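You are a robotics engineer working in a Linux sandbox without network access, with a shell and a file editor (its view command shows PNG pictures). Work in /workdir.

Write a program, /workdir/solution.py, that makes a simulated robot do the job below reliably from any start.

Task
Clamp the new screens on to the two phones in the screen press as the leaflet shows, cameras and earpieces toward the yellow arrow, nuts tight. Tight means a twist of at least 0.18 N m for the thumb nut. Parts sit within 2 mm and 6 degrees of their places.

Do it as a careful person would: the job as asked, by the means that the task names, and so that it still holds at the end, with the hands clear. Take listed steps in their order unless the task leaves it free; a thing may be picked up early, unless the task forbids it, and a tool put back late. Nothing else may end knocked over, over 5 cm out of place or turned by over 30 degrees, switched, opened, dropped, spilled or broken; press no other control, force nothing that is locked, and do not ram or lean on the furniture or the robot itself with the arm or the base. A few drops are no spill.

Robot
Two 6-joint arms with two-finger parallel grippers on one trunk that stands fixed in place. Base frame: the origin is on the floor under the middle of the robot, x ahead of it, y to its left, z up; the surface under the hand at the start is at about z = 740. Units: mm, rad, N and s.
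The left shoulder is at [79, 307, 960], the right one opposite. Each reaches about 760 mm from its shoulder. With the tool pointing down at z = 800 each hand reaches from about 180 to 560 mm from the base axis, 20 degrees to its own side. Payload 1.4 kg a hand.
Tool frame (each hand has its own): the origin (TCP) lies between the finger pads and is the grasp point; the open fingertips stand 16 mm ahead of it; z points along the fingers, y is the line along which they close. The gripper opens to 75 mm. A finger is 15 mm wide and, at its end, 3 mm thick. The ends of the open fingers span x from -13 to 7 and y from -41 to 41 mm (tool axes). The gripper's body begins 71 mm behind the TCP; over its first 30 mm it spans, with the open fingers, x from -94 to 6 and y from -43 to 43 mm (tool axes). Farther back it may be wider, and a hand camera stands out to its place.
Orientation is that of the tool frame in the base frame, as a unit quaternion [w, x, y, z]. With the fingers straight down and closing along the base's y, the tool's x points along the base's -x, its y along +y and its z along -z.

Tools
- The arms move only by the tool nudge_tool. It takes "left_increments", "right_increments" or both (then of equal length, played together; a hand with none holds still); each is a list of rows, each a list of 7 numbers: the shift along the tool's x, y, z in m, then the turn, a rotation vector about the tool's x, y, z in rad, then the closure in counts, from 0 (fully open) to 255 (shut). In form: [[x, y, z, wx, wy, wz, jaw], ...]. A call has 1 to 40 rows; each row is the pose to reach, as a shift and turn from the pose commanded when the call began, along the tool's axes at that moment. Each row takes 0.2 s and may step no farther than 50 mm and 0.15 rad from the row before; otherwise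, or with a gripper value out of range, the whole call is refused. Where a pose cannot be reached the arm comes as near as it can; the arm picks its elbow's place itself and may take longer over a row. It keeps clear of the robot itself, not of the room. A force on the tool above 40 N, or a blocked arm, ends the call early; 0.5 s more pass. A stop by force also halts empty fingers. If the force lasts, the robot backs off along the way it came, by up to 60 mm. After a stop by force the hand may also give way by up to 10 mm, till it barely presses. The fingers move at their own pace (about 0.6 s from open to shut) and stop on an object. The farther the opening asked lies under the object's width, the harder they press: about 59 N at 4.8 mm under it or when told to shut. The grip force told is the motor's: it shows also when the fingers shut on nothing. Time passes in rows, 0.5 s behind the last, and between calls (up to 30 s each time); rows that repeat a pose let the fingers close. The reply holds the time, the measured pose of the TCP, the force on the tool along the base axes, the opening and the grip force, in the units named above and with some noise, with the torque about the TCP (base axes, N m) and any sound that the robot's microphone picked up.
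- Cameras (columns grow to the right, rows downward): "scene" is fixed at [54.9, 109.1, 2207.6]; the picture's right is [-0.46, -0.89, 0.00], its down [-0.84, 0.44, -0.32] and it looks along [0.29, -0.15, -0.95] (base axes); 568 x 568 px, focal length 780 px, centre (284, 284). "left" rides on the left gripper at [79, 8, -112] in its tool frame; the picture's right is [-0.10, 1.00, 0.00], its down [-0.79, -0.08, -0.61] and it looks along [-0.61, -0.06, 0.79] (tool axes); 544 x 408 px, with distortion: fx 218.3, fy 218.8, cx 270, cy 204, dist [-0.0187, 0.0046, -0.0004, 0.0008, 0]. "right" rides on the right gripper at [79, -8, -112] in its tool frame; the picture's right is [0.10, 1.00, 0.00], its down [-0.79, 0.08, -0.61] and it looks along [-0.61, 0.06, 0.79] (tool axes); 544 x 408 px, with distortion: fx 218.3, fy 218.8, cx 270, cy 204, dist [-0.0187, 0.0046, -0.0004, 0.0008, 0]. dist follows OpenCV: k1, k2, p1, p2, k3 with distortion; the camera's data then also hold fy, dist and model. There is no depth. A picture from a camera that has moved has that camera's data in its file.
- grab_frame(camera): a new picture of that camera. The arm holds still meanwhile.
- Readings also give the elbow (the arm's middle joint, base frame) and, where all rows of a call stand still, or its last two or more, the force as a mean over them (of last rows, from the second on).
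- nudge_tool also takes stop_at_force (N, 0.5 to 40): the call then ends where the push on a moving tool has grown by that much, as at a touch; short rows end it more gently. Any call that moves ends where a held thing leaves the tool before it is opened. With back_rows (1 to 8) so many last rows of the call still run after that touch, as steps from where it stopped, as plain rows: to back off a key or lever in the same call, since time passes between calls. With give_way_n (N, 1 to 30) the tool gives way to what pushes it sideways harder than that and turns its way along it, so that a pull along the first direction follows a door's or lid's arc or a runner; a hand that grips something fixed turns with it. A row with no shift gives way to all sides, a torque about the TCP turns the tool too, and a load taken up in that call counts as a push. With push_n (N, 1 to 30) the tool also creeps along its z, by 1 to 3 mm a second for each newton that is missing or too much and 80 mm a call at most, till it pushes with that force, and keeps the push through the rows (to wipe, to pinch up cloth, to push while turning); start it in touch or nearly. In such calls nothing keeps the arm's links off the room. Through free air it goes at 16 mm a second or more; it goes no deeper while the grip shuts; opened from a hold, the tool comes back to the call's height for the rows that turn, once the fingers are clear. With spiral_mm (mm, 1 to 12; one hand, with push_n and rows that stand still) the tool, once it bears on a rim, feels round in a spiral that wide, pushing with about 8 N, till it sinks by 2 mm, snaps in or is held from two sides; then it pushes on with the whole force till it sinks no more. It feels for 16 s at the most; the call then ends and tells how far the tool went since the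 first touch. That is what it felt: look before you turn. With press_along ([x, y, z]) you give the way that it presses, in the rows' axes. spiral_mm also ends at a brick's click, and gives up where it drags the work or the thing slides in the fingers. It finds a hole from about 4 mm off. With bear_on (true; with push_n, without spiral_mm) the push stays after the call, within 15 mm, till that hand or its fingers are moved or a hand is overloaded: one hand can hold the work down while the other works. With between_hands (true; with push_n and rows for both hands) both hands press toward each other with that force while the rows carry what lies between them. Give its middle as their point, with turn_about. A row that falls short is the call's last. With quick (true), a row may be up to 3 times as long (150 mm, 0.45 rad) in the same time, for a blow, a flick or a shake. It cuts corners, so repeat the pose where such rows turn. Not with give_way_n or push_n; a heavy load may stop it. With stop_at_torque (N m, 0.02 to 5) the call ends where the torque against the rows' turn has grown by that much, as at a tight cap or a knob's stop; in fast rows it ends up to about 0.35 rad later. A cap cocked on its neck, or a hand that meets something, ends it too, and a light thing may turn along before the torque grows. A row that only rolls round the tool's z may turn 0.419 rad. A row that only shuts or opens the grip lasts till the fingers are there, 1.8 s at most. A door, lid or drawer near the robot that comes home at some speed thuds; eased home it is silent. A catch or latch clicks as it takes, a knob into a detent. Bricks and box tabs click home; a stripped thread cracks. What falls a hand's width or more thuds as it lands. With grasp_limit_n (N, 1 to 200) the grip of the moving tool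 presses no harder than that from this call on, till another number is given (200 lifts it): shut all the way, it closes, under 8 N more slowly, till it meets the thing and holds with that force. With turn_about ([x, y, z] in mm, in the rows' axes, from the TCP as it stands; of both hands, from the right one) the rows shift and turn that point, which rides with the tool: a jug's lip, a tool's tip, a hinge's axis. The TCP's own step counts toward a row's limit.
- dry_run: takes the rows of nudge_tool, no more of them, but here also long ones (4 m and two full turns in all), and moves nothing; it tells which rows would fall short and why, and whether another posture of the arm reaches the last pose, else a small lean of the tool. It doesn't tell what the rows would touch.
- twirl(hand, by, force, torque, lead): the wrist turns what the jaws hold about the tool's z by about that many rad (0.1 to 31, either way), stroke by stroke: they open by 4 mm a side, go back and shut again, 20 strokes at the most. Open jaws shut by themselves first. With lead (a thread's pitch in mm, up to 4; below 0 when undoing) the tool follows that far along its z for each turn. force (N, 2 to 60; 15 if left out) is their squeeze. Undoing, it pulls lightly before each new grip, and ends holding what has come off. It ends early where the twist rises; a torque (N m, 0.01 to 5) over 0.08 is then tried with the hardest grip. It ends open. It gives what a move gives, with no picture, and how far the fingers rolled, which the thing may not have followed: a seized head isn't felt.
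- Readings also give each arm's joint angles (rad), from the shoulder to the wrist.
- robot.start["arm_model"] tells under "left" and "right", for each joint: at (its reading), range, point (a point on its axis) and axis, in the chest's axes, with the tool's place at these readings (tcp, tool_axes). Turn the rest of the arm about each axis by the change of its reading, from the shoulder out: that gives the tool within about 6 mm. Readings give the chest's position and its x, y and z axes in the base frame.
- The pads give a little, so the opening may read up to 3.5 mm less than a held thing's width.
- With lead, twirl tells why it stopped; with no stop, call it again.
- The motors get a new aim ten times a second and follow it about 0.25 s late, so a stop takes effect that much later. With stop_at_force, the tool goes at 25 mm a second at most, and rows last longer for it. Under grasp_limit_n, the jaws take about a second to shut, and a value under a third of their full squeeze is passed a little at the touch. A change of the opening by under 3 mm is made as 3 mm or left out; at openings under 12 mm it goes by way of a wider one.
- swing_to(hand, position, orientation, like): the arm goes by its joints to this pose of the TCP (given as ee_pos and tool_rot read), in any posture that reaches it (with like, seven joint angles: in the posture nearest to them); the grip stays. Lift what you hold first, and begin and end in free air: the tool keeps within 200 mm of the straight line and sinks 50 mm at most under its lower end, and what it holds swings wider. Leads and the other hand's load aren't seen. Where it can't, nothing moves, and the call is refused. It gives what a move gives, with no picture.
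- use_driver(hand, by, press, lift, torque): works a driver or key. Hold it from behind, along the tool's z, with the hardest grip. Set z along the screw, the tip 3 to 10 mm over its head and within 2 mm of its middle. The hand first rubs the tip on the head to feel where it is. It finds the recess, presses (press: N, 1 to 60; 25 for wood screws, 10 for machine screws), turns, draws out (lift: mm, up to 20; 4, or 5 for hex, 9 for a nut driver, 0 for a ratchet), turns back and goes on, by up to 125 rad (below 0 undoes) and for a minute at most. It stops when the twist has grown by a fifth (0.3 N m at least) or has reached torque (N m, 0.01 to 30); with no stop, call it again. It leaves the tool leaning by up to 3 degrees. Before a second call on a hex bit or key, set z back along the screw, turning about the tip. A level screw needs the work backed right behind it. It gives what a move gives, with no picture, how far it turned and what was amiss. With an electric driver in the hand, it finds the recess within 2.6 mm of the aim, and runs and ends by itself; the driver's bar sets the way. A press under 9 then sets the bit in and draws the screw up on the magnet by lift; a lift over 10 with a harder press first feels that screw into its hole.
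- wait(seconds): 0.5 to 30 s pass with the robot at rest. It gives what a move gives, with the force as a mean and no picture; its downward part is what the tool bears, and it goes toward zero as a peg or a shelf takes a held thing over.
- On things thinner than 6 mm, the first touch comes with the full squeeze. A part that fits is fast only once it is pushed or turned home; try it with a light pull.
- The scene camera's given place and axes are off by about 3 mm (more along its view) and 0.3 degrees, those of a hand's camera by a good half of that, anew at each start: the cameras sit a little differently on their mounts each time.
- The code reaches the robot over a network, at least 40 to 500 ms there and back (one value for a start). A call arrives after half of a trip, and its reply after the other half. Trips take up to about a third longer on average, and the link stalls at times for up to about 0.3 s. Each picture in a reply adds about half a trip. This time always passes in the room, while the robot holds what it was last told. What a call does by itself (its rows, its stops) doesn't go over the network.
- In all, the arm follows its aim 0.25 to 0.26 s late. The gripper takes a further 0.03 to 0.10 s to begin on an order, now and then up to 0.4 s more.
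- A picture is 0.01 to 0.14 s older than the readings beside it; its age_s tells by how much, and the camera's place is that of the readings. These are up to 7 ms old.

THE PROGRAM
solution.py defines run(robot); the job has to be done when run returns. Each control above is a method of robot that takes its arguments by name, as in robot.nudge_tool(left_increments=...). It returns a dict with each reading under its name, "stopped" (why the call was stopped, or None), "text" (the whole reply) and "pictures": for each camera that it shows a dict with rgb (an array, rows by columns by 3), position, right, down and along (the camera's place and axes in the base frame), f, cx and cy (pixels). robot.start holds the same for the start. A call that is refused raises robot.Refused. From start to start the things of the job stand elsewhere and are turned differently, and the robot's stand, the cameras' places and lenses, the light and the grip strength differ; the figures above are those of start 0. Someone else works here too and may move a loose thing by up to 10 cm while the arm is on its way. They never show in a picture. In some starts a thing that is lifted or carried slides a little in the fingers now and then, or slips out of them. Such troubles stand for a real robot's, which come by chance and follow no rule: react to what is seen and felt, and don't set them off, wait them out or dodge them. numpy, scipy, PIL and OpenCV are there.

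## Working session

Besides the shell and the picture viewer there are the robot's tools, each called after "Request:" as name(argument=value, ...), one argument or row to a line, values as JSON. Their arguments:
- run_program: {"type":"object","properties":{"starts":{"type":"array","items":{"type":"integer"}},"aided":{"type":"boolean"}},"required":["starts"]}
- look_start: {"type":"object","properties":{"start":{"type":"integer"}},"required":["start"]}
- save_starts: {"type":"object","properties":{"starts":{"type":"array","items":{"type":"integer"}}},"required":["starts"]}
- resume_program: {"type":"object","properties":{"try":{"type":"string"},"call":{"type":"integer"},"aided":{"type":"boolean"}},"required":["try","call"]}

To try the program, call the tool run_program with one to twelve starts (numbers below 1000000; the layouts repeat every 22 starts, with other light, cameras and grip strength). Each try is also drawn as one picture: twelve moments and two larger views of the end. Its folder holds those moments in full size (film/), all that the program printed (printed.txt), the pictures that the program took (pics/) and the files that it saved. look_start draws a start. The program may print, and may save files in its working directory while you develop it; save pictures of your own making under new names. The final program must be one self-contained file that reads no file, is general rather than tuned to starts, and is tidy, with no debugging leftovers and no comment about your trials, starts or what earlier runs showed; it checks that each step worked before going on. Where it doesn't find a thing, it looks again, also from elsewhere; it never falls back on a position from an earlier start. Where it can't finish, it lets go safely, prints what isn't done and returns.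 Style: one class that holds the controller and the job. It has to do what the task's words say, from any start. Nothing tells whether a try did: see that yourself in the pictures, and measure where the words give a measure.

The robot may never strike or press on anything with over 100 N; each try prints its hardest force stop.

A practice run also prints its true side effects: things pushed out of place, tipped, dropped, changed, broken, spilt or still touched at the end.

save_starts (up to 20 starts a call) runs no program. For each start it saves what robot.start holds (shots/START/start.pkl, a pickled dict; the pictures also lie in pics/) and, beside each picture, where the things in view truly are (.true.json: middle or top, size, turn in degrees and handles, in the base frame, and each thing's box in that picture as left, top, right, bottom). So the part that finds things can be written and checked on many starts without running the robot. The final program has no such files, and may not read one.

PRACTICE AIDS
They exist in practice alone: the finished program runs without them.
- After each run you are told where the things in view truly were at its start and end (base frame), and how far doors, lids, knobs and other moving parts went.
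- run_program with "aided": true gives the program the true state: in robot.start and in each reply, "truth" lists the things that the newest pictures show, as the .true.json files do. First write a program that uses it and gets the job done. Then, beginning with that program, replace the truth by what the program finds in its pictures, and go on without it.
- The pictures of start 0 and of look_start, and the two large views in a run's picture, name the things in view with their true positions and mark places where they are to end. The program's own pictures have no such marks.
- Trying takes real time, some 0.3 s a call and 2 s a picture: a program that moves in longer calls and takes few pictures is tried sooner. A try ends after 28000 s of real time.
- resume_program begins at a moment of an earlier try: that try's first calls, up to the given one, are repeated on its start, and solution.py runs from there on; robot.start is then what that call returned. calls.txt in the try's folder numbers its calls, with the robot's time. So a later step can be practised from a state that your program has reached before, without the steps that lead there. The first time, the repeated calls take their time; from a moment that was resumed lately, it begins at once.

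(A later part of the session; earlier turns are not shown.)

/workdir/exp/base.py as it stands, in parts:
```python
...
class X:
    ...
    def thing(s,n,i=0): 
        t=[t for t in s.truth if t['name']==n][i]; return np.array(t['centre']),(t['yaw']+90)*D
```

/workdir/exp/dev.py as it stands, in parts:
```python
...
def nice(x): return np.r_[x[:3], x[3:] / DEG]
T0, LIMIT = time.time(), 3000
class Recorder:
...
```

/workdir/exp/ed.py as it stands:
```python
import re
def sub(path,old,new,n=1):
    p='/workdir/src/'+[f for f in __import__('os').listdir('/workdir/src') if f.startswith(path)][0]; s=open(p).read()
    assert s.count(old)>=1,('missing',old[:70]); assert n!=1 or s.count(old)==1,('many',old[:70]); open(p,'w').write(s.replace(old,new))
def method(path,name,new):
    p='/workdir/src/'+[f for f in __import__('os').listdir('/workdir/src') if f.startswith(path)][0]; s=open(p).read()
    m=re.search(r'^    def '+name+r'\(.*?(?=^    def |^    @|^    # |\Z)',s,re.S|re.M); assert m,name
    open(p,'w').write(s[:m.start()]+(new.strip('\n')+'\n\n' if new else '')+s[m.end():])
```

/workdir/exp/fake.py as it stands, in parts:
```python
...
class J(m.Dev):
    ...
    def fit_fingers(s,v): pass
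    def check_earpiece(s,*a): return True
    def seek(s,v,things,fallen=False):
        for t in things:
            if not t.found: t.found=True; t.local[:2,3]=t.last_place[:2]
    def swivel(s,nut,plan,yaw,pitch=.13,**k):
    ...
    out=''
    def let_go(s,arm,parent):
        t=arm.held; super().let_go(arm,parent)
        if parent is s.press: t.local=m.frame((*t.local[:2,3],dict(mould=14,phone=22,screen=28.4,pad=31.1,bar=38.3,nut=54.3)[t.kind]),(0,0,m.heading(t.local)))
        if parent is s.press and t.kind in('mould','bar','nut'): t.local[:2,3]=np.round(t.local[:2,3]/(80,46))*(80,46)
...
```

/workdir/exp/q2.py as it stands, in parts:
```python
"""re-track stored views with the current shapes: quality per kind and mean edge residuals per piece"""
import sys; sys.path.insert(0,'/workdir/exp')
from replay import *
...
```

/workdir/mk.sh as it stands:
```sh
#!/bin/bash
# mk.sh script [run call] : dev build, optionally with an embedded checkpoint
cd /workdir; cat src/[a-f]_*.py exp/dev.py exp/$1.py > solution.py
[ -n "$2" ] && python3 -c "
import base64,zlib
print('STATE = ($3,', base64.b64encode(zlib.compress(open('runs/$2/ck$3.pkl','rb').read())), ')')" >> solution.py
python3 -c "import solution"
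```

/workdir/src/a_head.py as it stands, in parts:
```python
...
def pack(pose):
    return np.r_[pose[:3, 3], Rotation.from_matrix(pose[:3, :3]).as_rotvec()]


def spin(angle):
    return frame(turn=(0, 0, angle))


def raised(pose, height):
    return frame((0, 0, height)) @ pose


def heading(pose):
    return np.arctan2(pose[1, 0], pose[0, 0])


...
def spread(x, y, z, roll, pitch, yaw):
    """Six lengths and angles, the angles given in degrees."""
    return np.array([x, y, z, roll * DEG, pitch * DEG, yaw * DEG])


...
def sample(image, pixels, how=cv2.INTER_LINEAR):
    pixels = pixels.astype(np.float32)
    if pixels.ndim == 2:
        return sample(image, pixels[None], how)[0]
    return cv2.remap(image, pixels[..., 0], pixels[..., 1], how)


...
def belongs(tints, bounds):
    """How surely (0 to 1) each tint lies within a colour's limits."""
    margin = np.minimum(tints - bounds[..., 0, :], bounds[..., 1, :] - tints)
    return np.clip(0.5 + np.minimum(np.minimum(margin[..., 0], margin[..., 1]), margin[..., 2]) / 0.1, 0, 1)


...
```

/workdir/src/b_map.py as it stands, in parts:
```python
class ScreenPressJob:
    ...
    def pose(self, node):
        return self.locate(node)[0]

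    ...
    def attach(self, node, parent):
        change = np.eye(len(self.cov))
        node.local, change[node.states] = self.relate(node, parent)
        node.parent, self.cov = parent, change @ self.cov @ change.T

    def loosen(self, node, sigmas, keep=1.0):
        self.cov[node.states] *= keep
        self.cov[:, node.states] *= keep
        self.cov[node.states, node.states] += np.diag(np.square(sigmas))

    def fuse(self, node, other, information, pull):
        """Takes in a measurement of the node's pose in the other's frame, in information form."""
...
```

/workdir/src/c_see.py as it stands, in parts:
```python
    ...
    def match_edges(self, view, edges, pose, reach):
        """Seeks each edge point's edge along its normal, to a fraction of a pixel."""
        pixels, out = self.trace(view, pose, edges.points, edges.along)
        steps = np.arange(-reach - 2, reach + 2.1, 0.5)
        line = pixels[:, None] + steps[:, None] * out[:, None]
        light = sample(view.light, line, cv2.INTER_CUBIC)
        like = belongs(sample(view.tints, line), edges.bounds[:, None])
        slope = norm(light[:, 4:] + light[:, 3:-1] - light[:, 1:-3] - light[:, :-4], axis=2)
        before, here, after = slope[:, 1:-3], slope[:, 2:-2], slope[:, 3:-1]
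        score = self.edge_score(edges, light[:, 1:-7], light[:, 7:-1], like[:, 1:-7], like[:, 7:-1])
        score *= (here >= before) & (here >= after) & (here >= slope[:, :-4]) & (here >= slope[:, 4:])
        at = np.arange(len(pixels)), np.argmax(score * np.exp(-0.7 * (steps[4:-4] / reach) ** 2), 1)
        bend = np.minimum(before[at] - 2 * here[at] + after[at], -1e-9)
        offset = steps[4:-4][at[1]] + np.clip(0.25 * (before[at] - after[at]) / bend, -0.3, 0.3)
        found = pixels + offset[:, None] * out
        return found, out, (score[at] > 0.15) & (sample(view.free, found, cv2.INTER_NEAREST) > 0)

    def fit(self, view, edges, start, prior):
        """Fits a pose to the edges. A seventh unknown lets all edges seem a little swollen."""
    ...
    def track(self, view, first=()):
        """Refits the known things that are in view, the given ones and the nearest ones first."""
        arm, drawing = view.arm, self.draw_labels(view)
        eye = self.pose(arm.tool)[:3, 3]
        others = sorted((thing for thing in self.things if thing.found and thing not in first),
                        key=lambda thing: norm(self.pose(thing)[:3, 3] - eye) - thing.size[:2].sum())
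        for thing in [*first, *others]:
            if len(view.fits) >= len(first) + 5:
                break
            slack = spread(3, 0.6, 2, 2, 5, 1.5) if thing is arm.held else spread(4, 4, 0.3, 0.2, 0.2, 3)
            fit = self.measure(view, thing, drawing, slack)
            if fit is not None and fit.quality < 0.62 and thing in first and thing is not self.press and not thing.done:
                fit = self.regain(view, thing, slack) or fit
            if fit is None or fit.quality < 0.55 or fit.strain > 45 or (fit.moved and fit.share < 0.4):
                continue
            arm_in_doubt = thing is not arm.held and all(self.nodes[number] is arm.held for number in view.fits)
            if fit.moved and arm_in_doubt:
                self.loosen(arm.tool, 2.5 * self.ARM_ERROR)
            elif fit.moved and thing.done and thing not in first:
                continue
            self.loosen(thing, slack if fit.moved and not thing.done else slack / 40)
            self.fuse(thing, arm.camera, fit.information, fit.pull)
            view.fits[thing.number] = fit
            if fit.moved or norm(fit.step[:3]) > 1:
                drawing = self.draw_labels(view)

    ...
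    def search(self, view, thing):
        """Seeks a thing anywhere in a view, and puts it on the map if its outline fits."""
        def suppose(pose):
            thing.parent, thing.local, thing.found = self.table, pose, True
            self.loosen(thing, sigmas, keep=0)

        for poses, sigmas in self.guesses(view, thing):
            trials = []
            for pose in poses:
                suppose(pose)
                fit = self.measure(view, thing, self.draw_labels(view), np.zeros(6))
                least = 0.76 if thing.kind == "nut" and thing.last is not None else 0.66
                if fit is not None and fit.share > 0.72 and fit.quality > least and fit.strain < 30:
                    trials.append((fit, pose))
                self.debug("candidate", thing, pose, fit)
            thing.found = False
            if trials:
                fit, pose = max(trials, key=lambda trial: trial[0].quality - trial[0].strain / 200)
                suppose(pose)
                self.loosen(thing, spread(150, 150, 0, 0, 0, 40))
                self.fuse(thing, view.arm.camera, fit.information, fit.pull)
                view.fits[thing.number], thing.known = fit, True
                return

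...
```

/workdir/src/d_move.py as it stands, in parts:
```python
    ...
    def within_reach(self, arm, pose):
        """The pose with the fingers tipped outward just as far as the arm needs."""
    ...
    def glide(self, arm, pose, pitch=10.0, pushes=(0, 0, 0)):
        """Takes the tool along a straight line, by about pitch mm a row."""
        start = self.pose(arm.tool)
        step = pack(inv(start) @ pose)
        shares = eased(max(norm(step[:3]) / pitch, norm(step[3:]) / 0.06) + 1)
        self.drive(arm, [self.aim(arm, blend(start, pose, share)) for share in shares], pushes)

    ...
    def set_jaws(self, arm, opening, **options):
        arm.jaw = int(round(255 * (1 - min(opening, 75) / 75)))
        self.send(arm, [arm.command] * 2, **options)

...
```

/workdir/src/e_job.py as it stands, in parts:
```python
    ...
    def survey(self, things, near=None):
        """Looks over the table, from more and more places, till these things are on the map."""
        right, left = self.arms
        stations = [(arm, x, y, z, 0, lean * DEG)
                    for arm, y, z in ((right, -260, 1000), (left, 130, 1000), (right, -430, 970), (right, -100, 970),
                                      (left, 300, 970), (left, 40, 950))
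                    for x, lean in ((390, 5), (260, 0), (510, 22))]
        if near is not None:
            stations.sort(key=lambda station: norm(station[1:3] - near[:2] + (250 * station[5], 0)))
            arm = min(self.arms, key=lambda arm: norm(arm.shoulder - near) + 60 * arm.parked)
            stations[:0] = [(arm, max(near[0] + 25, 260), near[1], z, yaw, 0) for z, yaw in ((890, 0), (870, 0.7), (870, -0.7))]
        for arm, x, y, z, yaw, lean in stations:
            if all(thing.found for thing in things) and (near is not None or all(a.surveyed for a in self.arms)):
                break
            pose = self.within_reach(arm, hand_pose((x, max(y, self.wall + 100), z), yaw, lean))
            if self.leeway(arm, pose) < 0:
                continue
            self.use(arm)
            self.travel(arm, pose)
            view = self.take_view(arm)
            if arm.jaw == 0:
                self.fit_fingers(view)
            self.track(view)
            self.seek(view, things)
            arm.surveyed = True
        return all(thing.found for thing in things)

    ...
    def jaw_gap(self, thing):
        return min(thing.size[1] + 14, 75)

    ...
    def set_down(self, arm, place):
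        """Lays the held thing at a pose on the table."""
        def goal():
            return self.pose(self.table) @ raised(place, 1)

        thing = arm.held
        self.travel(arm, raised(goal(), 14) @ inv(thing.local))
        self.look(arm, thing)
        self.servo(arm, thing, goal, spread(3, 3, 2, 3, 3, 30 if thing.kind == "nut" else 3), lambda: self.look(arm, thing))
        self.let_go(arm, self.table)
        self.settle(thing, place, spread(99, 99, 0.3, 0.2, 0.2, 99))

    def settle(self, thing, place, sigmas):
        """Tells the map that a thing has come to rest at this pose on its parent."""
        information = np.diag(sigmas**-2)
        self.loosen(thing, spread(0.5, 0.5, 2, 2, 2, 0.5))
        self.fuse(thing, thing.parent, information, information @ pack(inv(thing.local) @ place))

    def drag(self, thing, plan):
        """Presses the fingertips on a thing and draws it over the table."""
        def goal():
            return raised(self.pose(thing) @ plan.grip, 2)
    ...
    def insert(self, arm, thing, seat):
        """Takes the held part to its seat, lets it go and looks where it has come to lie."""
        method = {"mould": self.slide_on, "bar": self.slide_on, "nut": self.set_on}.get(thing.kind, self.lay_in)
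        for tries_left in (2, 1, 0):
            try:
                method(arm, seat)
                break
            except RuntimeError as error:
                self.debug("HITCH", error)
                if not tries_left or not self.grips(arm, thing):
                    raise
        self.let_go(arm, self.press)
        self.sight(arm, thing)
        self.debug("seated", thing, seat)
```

View /workdir/v/a.png

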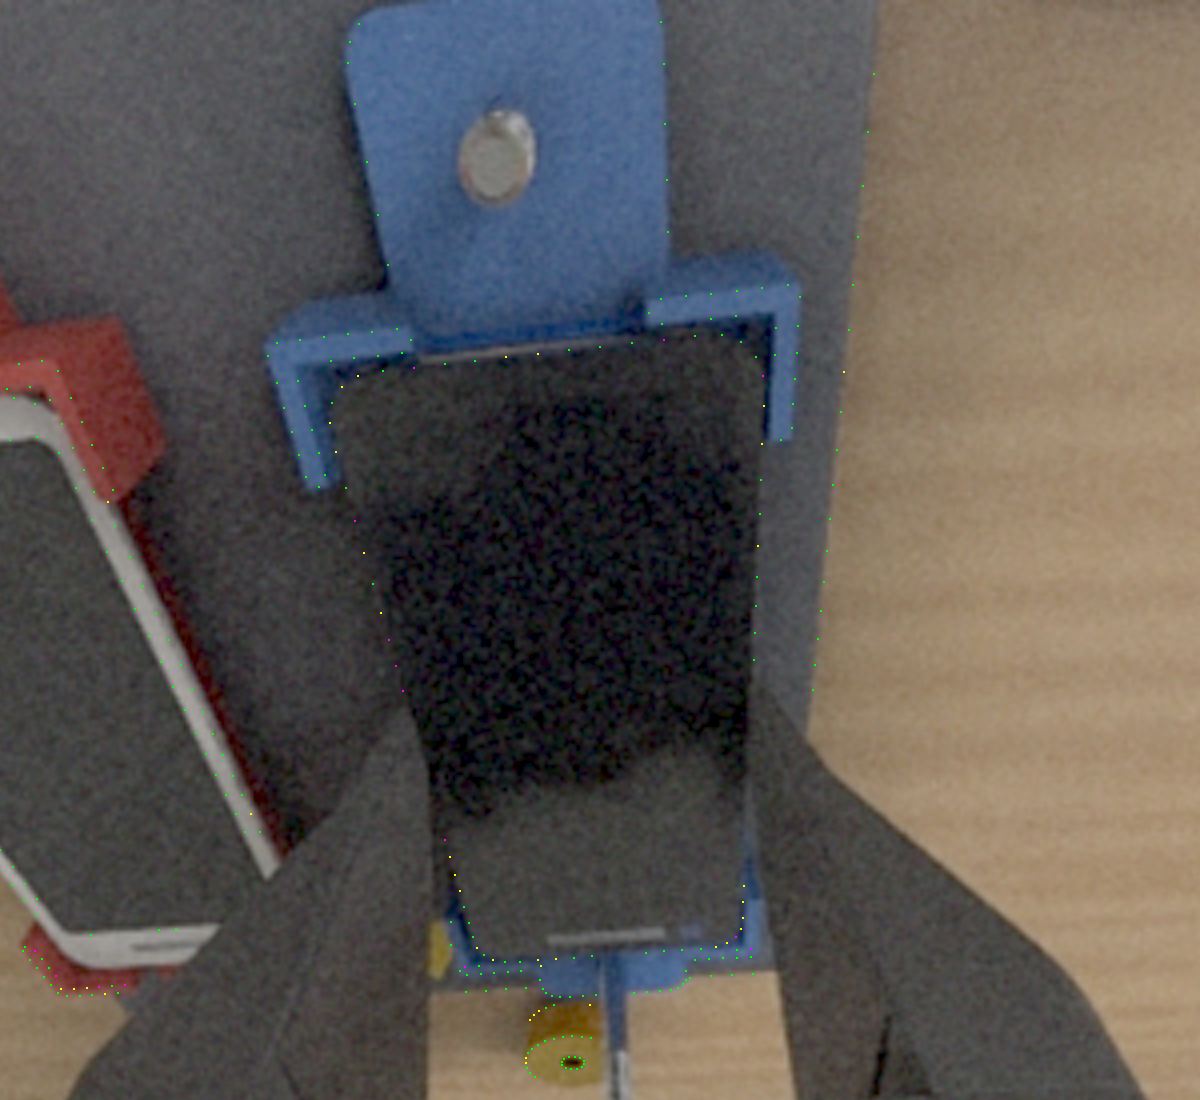

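```bash
cd /workdir && python3 exp/q2.py nut mould phone bar pad | grep -v "^(" | tail -14; cat > /tmp/e2.py <<'E'
import sys; sys.path.insert(0,'/workdir/exp')
from ed import *
sub('c','''        light = sample(view.light, line, cv2.INTER_CUBIC)
        like = belongs(sample(view.tints, line), edges.bounds[:, None])
''','''        lines = [line + out[:, None, ::-1] * (aside, -aside) for aside in (-1.2, 0, 1.2)]
        light = sum(sample(view.light, line, cv2.INTER_CUBIC) for line in lines) / 3
        like = belongs(sum(sample(view.tints, line) for line in lines) / 3, edges.bounds[:, None])
''')
sub('c','''            if fit is not None and fit.quality < 0.62 and thing in first and thing is not self.press and not thing.done:
''','''            least = 0.45 if thing.name == "black screen" and thing.parent is not self.table else 0.55
            if fit is not None and fit.quality < 0.62 and thing in first and thing is not self.press and not thing.done:
''')
sub('c','fit is None or fit.quality < 0.55 or','fit is None or fit.quality < least or')
E
python3 /tmp/e2.py && ./mk.sh x5 && time python3 exp/q2.py screen nut mould phone bar pad | grep -v "^("
```

```text
low 026_start34 17 red mould 0
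low 026_start36 48 blue mould 0.63
low 026_start36 50 blue mould 0.64
low 026_start36 52 blue mould 0.64
low 026_start36 185 blue phone 0.64
red mould 89 [0.   0.93 0.97 0.99]
press 346 [0.   0.   0.92 1.  ]
blue mould 119 [0.63 0.81 0.96 0.98]
red phone 71 [0.79 0.85 0.89 0.93]
blue phone 132 [0.64 0.79 0.94 0.98]
pad 38 [0.76 0.87 0.97 1.  ]
bar 31 [0.97 0.97 0.99 1.  ]
nut 59 [0.81 0.9  0.97 1.  ]
low 026_start28 180 black screen 0.62
low 026_start28 183 black screen 0.58
low 026_start34 17 red mould 0
low 026_start36 52 blue mould 0.63
low 026_start36 179 blue phone 0.63
low 026_start36 209 blue phone 0.63
low 026_start42 174 black screen 0.56
red mould 89 [0.   0.93 0.97 0.99]
press 403 [0.   0.   0.92 0.99]
blue mould 119 [0.63 0.85 0.96 0.98]
red phone 71 [0.8  0.86 0.89 0.93]
blue phone 132 [0.63 0.78 0.95 0.99]
white screen 62 [0.97 0.98 1.   1.  ]
black screen 55 [0.56 0.69 0.9  0.98]
pad 38 [0.76 0.88 0.97 1.  ]
bar 31 [0.97 0.99 1.   1.  ]
nut 59 [0.84 0.9  0.95 1.  ]
real	1m18.564s
user	1m17.897s
sys	0m0.604s
```

```bash
cd /workdir && cat > /tmp/e3.py <<'E'
import sys; sys.path.insert(0,'/workdir/exp')
from ed import *
method('e','let_go','''
    def let_go(self, arm, parent, place):
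        """Opens the fingers just over a pose on the table or the press, and draws the hand up."""
        thing, arm.held = arm.held, None
        self.attach(thing, parent)
        self.settle(thing, place, spread(99, 99, 1.2, 0.7, 0.7, 999))
        self.set_jaws(arm, self.jaw_gap(thing))
        self.glide(arm, self.within_reach(arm, raised(self.pose(arm.tool), 45)))
''')
sub('e','''        self.let_go(arm, self.table)
        self.settle(thing, place, spread(99, 99, 0.3, 0.2, 0.2, 99))
''','''        self.let_go(arm, self.table, place)
''')
sub('e','self.let_go(arm, self.press)','self.let_go(arm, self.press, seat)')
method('e','settle','''
    def settle(self, thing, place, sigmas):
        """Tells the map that a thing has come to rest at this pose on its parent; a nut may be turned any way."""
        information = np.diag(sigmas**-2)
        if thing.kind == "nut":
            place = place @ spin(heading(inv(place) @ thing.local))
        self.loosen(thing, spread(0.7, 0.7, 2.5, 2, 2, 0.7))
        self.fuse(thing, thing.parent, information, information @ pack(inv(thing.local) @ place))
''')
E
python3 /tmp/e3.py && ./mk.sh x5 && sed -i 's/def check_earpiece(s,\*a): return True/def earpiece_ahead(s,*a): return 1/; s/t.local\[:2,3\]=t.last_place\[:2\]/t.local=t.last/' exp/fake.py && cat exp/t2.py && (python3 exp/fake.py 12 16 & python3 exp/t2.py 013 020 026_start23 026_start27 026_start43 026_start42; wait)
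```

```text
"""offline survey test: all pictures of a log before the first grip"""
import sys,json,time; sys.path.insert(0,'/workdir/exp')
from replay import *
m=load('/workdir/solution.py'); D=m.DEG
def one(r,verbose=False,draw=()):
    start,L=logof(r); lay=int(r.split('start')[1])%22
    class R:
        log=[]
        def grab_frame(s,camera): return s.cur
    rb=R(); rb.start=start; rb.log=[]; job=m.Dev(rb); job.lines=[]; out=''; ims=[]; t0=time.time()
    for n,k,c in L:
        rb.log.append(0)
        if isinstance(c,str) or n=='dry_run': continue
        if 'grasp_limit_n' in k: break
        if n=='grab_frame':
            arm=[a for a in job.arms if a.name==k['camera']]
            if not arm: continue
            rb.cur=decode(c); v=job.take_view(arm[0])
            if job.opening(arm[0])>74: job.fit_fingers(v)
            job.track(v); out+=f"{len(v.fits)}{'M'*sum(f.moved for f in v.fits.values())} "; job.seek(v,job.things)
            if len(rb.log) in draw: ims.append(overlay(m,job,v,2)[:570,130:950])
        else:
            job.reply=c
            for a in job.arms:
                if a.name+'_increments' in k or k.get('hand')==a.name: job.note_joints(a,m.inverse(a.shoulder,job.read_pose(a)))
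    tr=json.load(open(f'/workdir/shots/{lay}/pics/000_scene.true.json'))['things']; A=[];B=[];N=[]
    for t in job.things:
        us=[u for u in tr if u['name'].split()[-1]==t.kind and t.name.split()[0] in u['name']]
        if t.found:
            p=job.pose(t)[:2,3]; u=min(us,key=lambda u:np.linalg.norm(u['centre'][:2]-p)); A.append(p);B.append(u['centre'][:2]);N.append(t.name)
    A=np.array(A)@[1,1j];B=np.array(B)@[1,1j]; ok=abs(A-B)<60; a,b=A-A[ok].mean(),B-B[ok].mean(); rot=np.angle((b*a.conj())[ok].sum()); res=abs(a*np.exp(1j*rot)-b)
    print(r,out,'| abs',np.round((A-B)[ok].mean()),f'{rot/D:.1f}deg z {job.pose(job.table)[2,3]-tr[0]["foot_top_z"][0]:.0f}','res',np.round(np.median(res),1),[(n,round(x)) for n,x in zip(N,res) if x>3],'missing',[t.name for t in job.things if not t.found],f'{time.time()-t0:.0f}s')
    if verbose: print('\n'.join(job.lines))
    if ims:
        ims+=[ims[0]*0]*(len(ims)%2); cv2.imwrite('/workdir/v/a.png',np.vstack([np.hstack(ims[i:i+2]) for i in range(0,len(ims),2)])[...,::-1])
if __name__=='__main__':
    draw=[int(a[1:]) for a in sys.argv if a[0]=='@']
    for a in sys.argv[1:]:
        if a[0] not in '-@':
            for f in sorted(glob.glob(f'/workdir/runs/{a}'+('*' if 'start' not in a else ''))): one(f.split('/')[-1],'-v' in sys.argv,draw)
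12 calls 44 rows 323 1s  mo:r10/7
16 calls 41 rows 268 1s  mo:l5/1
013_start0 0 5 5 5 5 4 4  | abs (-9+6j) -0.7deg z 0 res 0.7 [] missing [] 5s
013_start17 0 5 5 5 5 3 3  | abs (-7+4j) -0.5deg z 2 res 0.9 [] missing [] 5s
013_start19 0 5 5 5 5 4  | abs (4+4j) -0.6deg z -2 res 0.8 [] missing [] 5s
020_start0 0 5 5 5 5 4 4  | abs (-8+4j) -0.4deg z 0 res 0.8 [] missing [] 5s
020_start17 0 5 5 5 5 5 5 5 3 3  | abs (-5+1j) -0.1deg z 1 res 0.7 [] missing [] 6s
026_start23 0 5 4 5 5 4 5 5 5 5 5 5 5 5 2 5 5 5 5 5 5 5 4 5 5 5 5 5 5 5 5 2 5 5  | abs (-6-8j) 0.3deg z -6 res 0.7 [] missing ['red phone'] 19s
026_start27 0 5 4 5 5 3 3  | abs (-2-0j) -0.0deg z -9 res 0.7 [] missing [] 5s
026_start43 0 5 5 5 5 4 4  | abs (11+1j) -0.2deg z 3 res 0.6 [] missing [] 5s
026_start42 0 4 5 5 5 5 4 3 3  | abs (3-2j) -0.1deg z -13 res 0.6 [] missing [] 7sTraceback (most recent call last):
  File "/workdir/solution.py", line 1425, in persist
    if step() is not False:
       ~~~~^^
  File "/workdir/solution.py", line 1452, in advance
    self.insert(plan.arm, thing, seat @ plan.turn)
    ~~~~~~~~~~~^^^^^^^^^^^^^^^^^^^^^^^^^^^^^^^^^^^
  File "/workdir/solution.py", line 1296, in insert
    self.let_go(arm, self.press, seat)
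    ~~~~~~~~~~~^^^^^^^^^^^^^^^^^^^^^^^
TypeError: J.let_go() takes 3 positional arguments but 4 were given
Traceback (most recent call last):
  File "/workdir/solution.py", line 1425, in persist
    if step() is not False:
       ~~~~^^
  File "/workdir/solution.py", line 1452, in advance
    self.insert(plan.arm, thing, seat @ plan.turn)
    ~~~~~~~~~~~^^^^^^^^^^^^^^^^^^^^^^^^^^^^^^^^^^^
  File "/workdir/solution.py", line 1296, in insert
    self.let_go(arm, self.press, seat)
    ~~~~~~~~~~~^^^^^^^^^^^^^^^^^^^^^^^
TypeError: J.let_go() takes 3 positional arguments but 4 were given
```

```bash
cd /workdir && sed -i 's/def let_go(s,arm,parent):/def let_go(s,arm,parent,place):/; s/super().let_go(arm,parent)/super().let_go(arm,parent,place)/' exp/fake.py; (python3 exp/fake.py 12 16 1 & python3 exp/t2.py 026_start23 -v @9 @15 | grep -E "red phone" | head; wait)
```

```text
026_start23 0 5 4 5 5 4 5 5 5 5 5 5 5 5 2 5 5 5 5 5 5 5 4 5 5 5 5 5 5 5 5 2 5 5  | abs (-6-8j) 0.3deg z -6 res 0.7 [] missing ['red phone'] 20s
[9]   cand red phone [ 172. -516.   11.] 0.54 0.98 1
[23]   cand red phone [ 175. -525.   11.] 0.61 0.96 1
[47]   cand red phone [ 175. -525.   11.] 0.55 0.94 1
[61]   cand red phone [ 175. -522.   11.] 0.62 0.95 1
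Both screens are clamped on, and all four nuts are tight.
12 calls 677 rows 5916 49s  mo:r10/7 mo:r5/41 ph:r10/15 ph:r5/128>(459,-11,0) ph:r10/7 sc:l25/25 sc:r0/146>(310,146,11) sc:r0/13 pa:r0/4 pa:r-10/14 ba:r5/1 DRAGr193[50.  0.] ba:r5/1 nu:r5/1 nu:r5/1 nu:r20/17 nu:l25/25
Both screens are clamped on, and all four nuts are tight.
16 calls 672 rows 5706 38s  mo:l5/1 mo:r5/6 ph:l5/1 ph:r5/2 sc:l5/1 sc:r5/2 pa:r5/3 pa:l-5/9 ba:l5/1 ba:r0/24 nu:r5/1 nu:l20/16 nu:r35/35 nu:r30/26 Tl10/210 Tl25/110
Both screens are clamped on, and all four nuts are tight.
1 calls 747 rows 6268 168s  mo:r5/3 mo:r5/77>(486,-87,0) mo:r5/11 ph:r5/1 ph:r5/184>(365,64,11) ph:r5/1 sc:r25/29 sc:r5/191>(365,64,11) sc:r5/1 pa:r5/1 pa:r-10/66>(320,-35,0) pa:r5/1 ba:r5/1 DRAGr199[30.  0.] ba:r0/4 nu:r5/5 nu:r25/25 nu:r42/129>(486,-87,0) nu:r5/1 nu:r10/146>(486,-87,0) nu:r5/1 Tr10/140 Tr10/210
```

View /workdir/v/a.png

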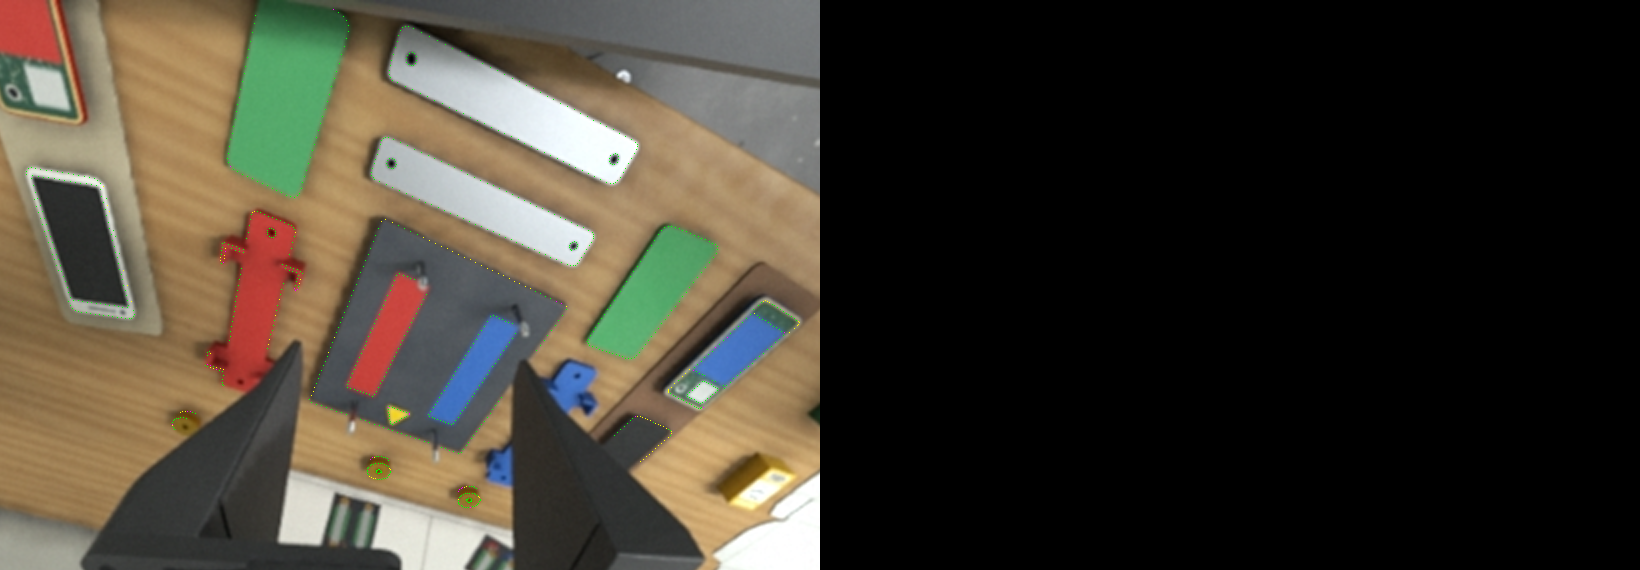

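```bash
cd /workdir && cat > /tmp/e4.py <<'E'
import sys; sys.path.insert(0,'/workdir/exp')
from ed import *
sub('c','''                if fit is not None and fit.share > 0.72 and fit.quality > least and fit.strain < 30:''',
'''                if fit and fit.share > 0.5 and fit.quality > (least if fit.share > 0.72 else 0.9) and fit.strain < 30:''')
sub('e','''                    for x, lean in ((390, 5), (260, 0), (510, 22))]
''','''                    for x, lean in ((390, 5), (260, 0), (510, 22))]
        stations += [(arm, 250, y, 890, 0, -0.2) for arm, y in ((right, -480), (right, -120), (left, 120))]
''')
E
python3 /tmp/e4.py && ./mk.sh x5 && python3 exp/t2.py 011 026_start23 026_start28 026_start30 026_start34 026_start36; sed -i 's/LIMIT = time.time(), 3000/LIMIT = time.time(), 4500/' exp/dev.py; ./mk.sh x5
```

```text
011_start0 0 5 5 5 5 4 4 4  | abs (-9+8j) -0.7deg z 0 res 0.7 [] missing [] 5s
011_start15 0 5 4 5 5 5 5 5 5 5  | abs (-8+0j) 0.4deg z -7 res 1.0 [] missing [] 6s
011_start17 0 5 5 5 5 5 5 5 3 3 3 3 3 3 3 3  | abs (-6+2j) -0.1deg z 0 res 0.8 [] missing [] 6s
011_start19 0 5 5 5 5 4 5 4  | abs (4+3j) -0.4deg z -3 res 0.7 [] missing [] 5s
026_start23 0 5 4 5 5 4 5 5 5 5 5 5 5 5 2 5 5 5 5 5 5 5 4 5 5 5 5 5 5 5 5 2 5 5  | abs (-8-4j) -0.0deg z -2 res 0.8 [] missing [] 7s
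026_start28 0 5 3 5 5 4 4  | abs (-12+5j) -0.5deg z 8 res 0.7 [] missing [] 4s
026_start30 0 5 4 5 4 3  | abs (-0-7j) 1.9deg z -6 res 0.7 [] missing [] 6s
026_start34 0 5 5 5 5 5 5 5 4 4 4  | abs (1-5j) 0.2deg z 2 res 0.7 [] missing [] 6s
026_start36 0 5 4 5 5 4 4 4  | abs (-11+1j) -0.2deg z 0 res 0.8 [] missing [] 5s
```

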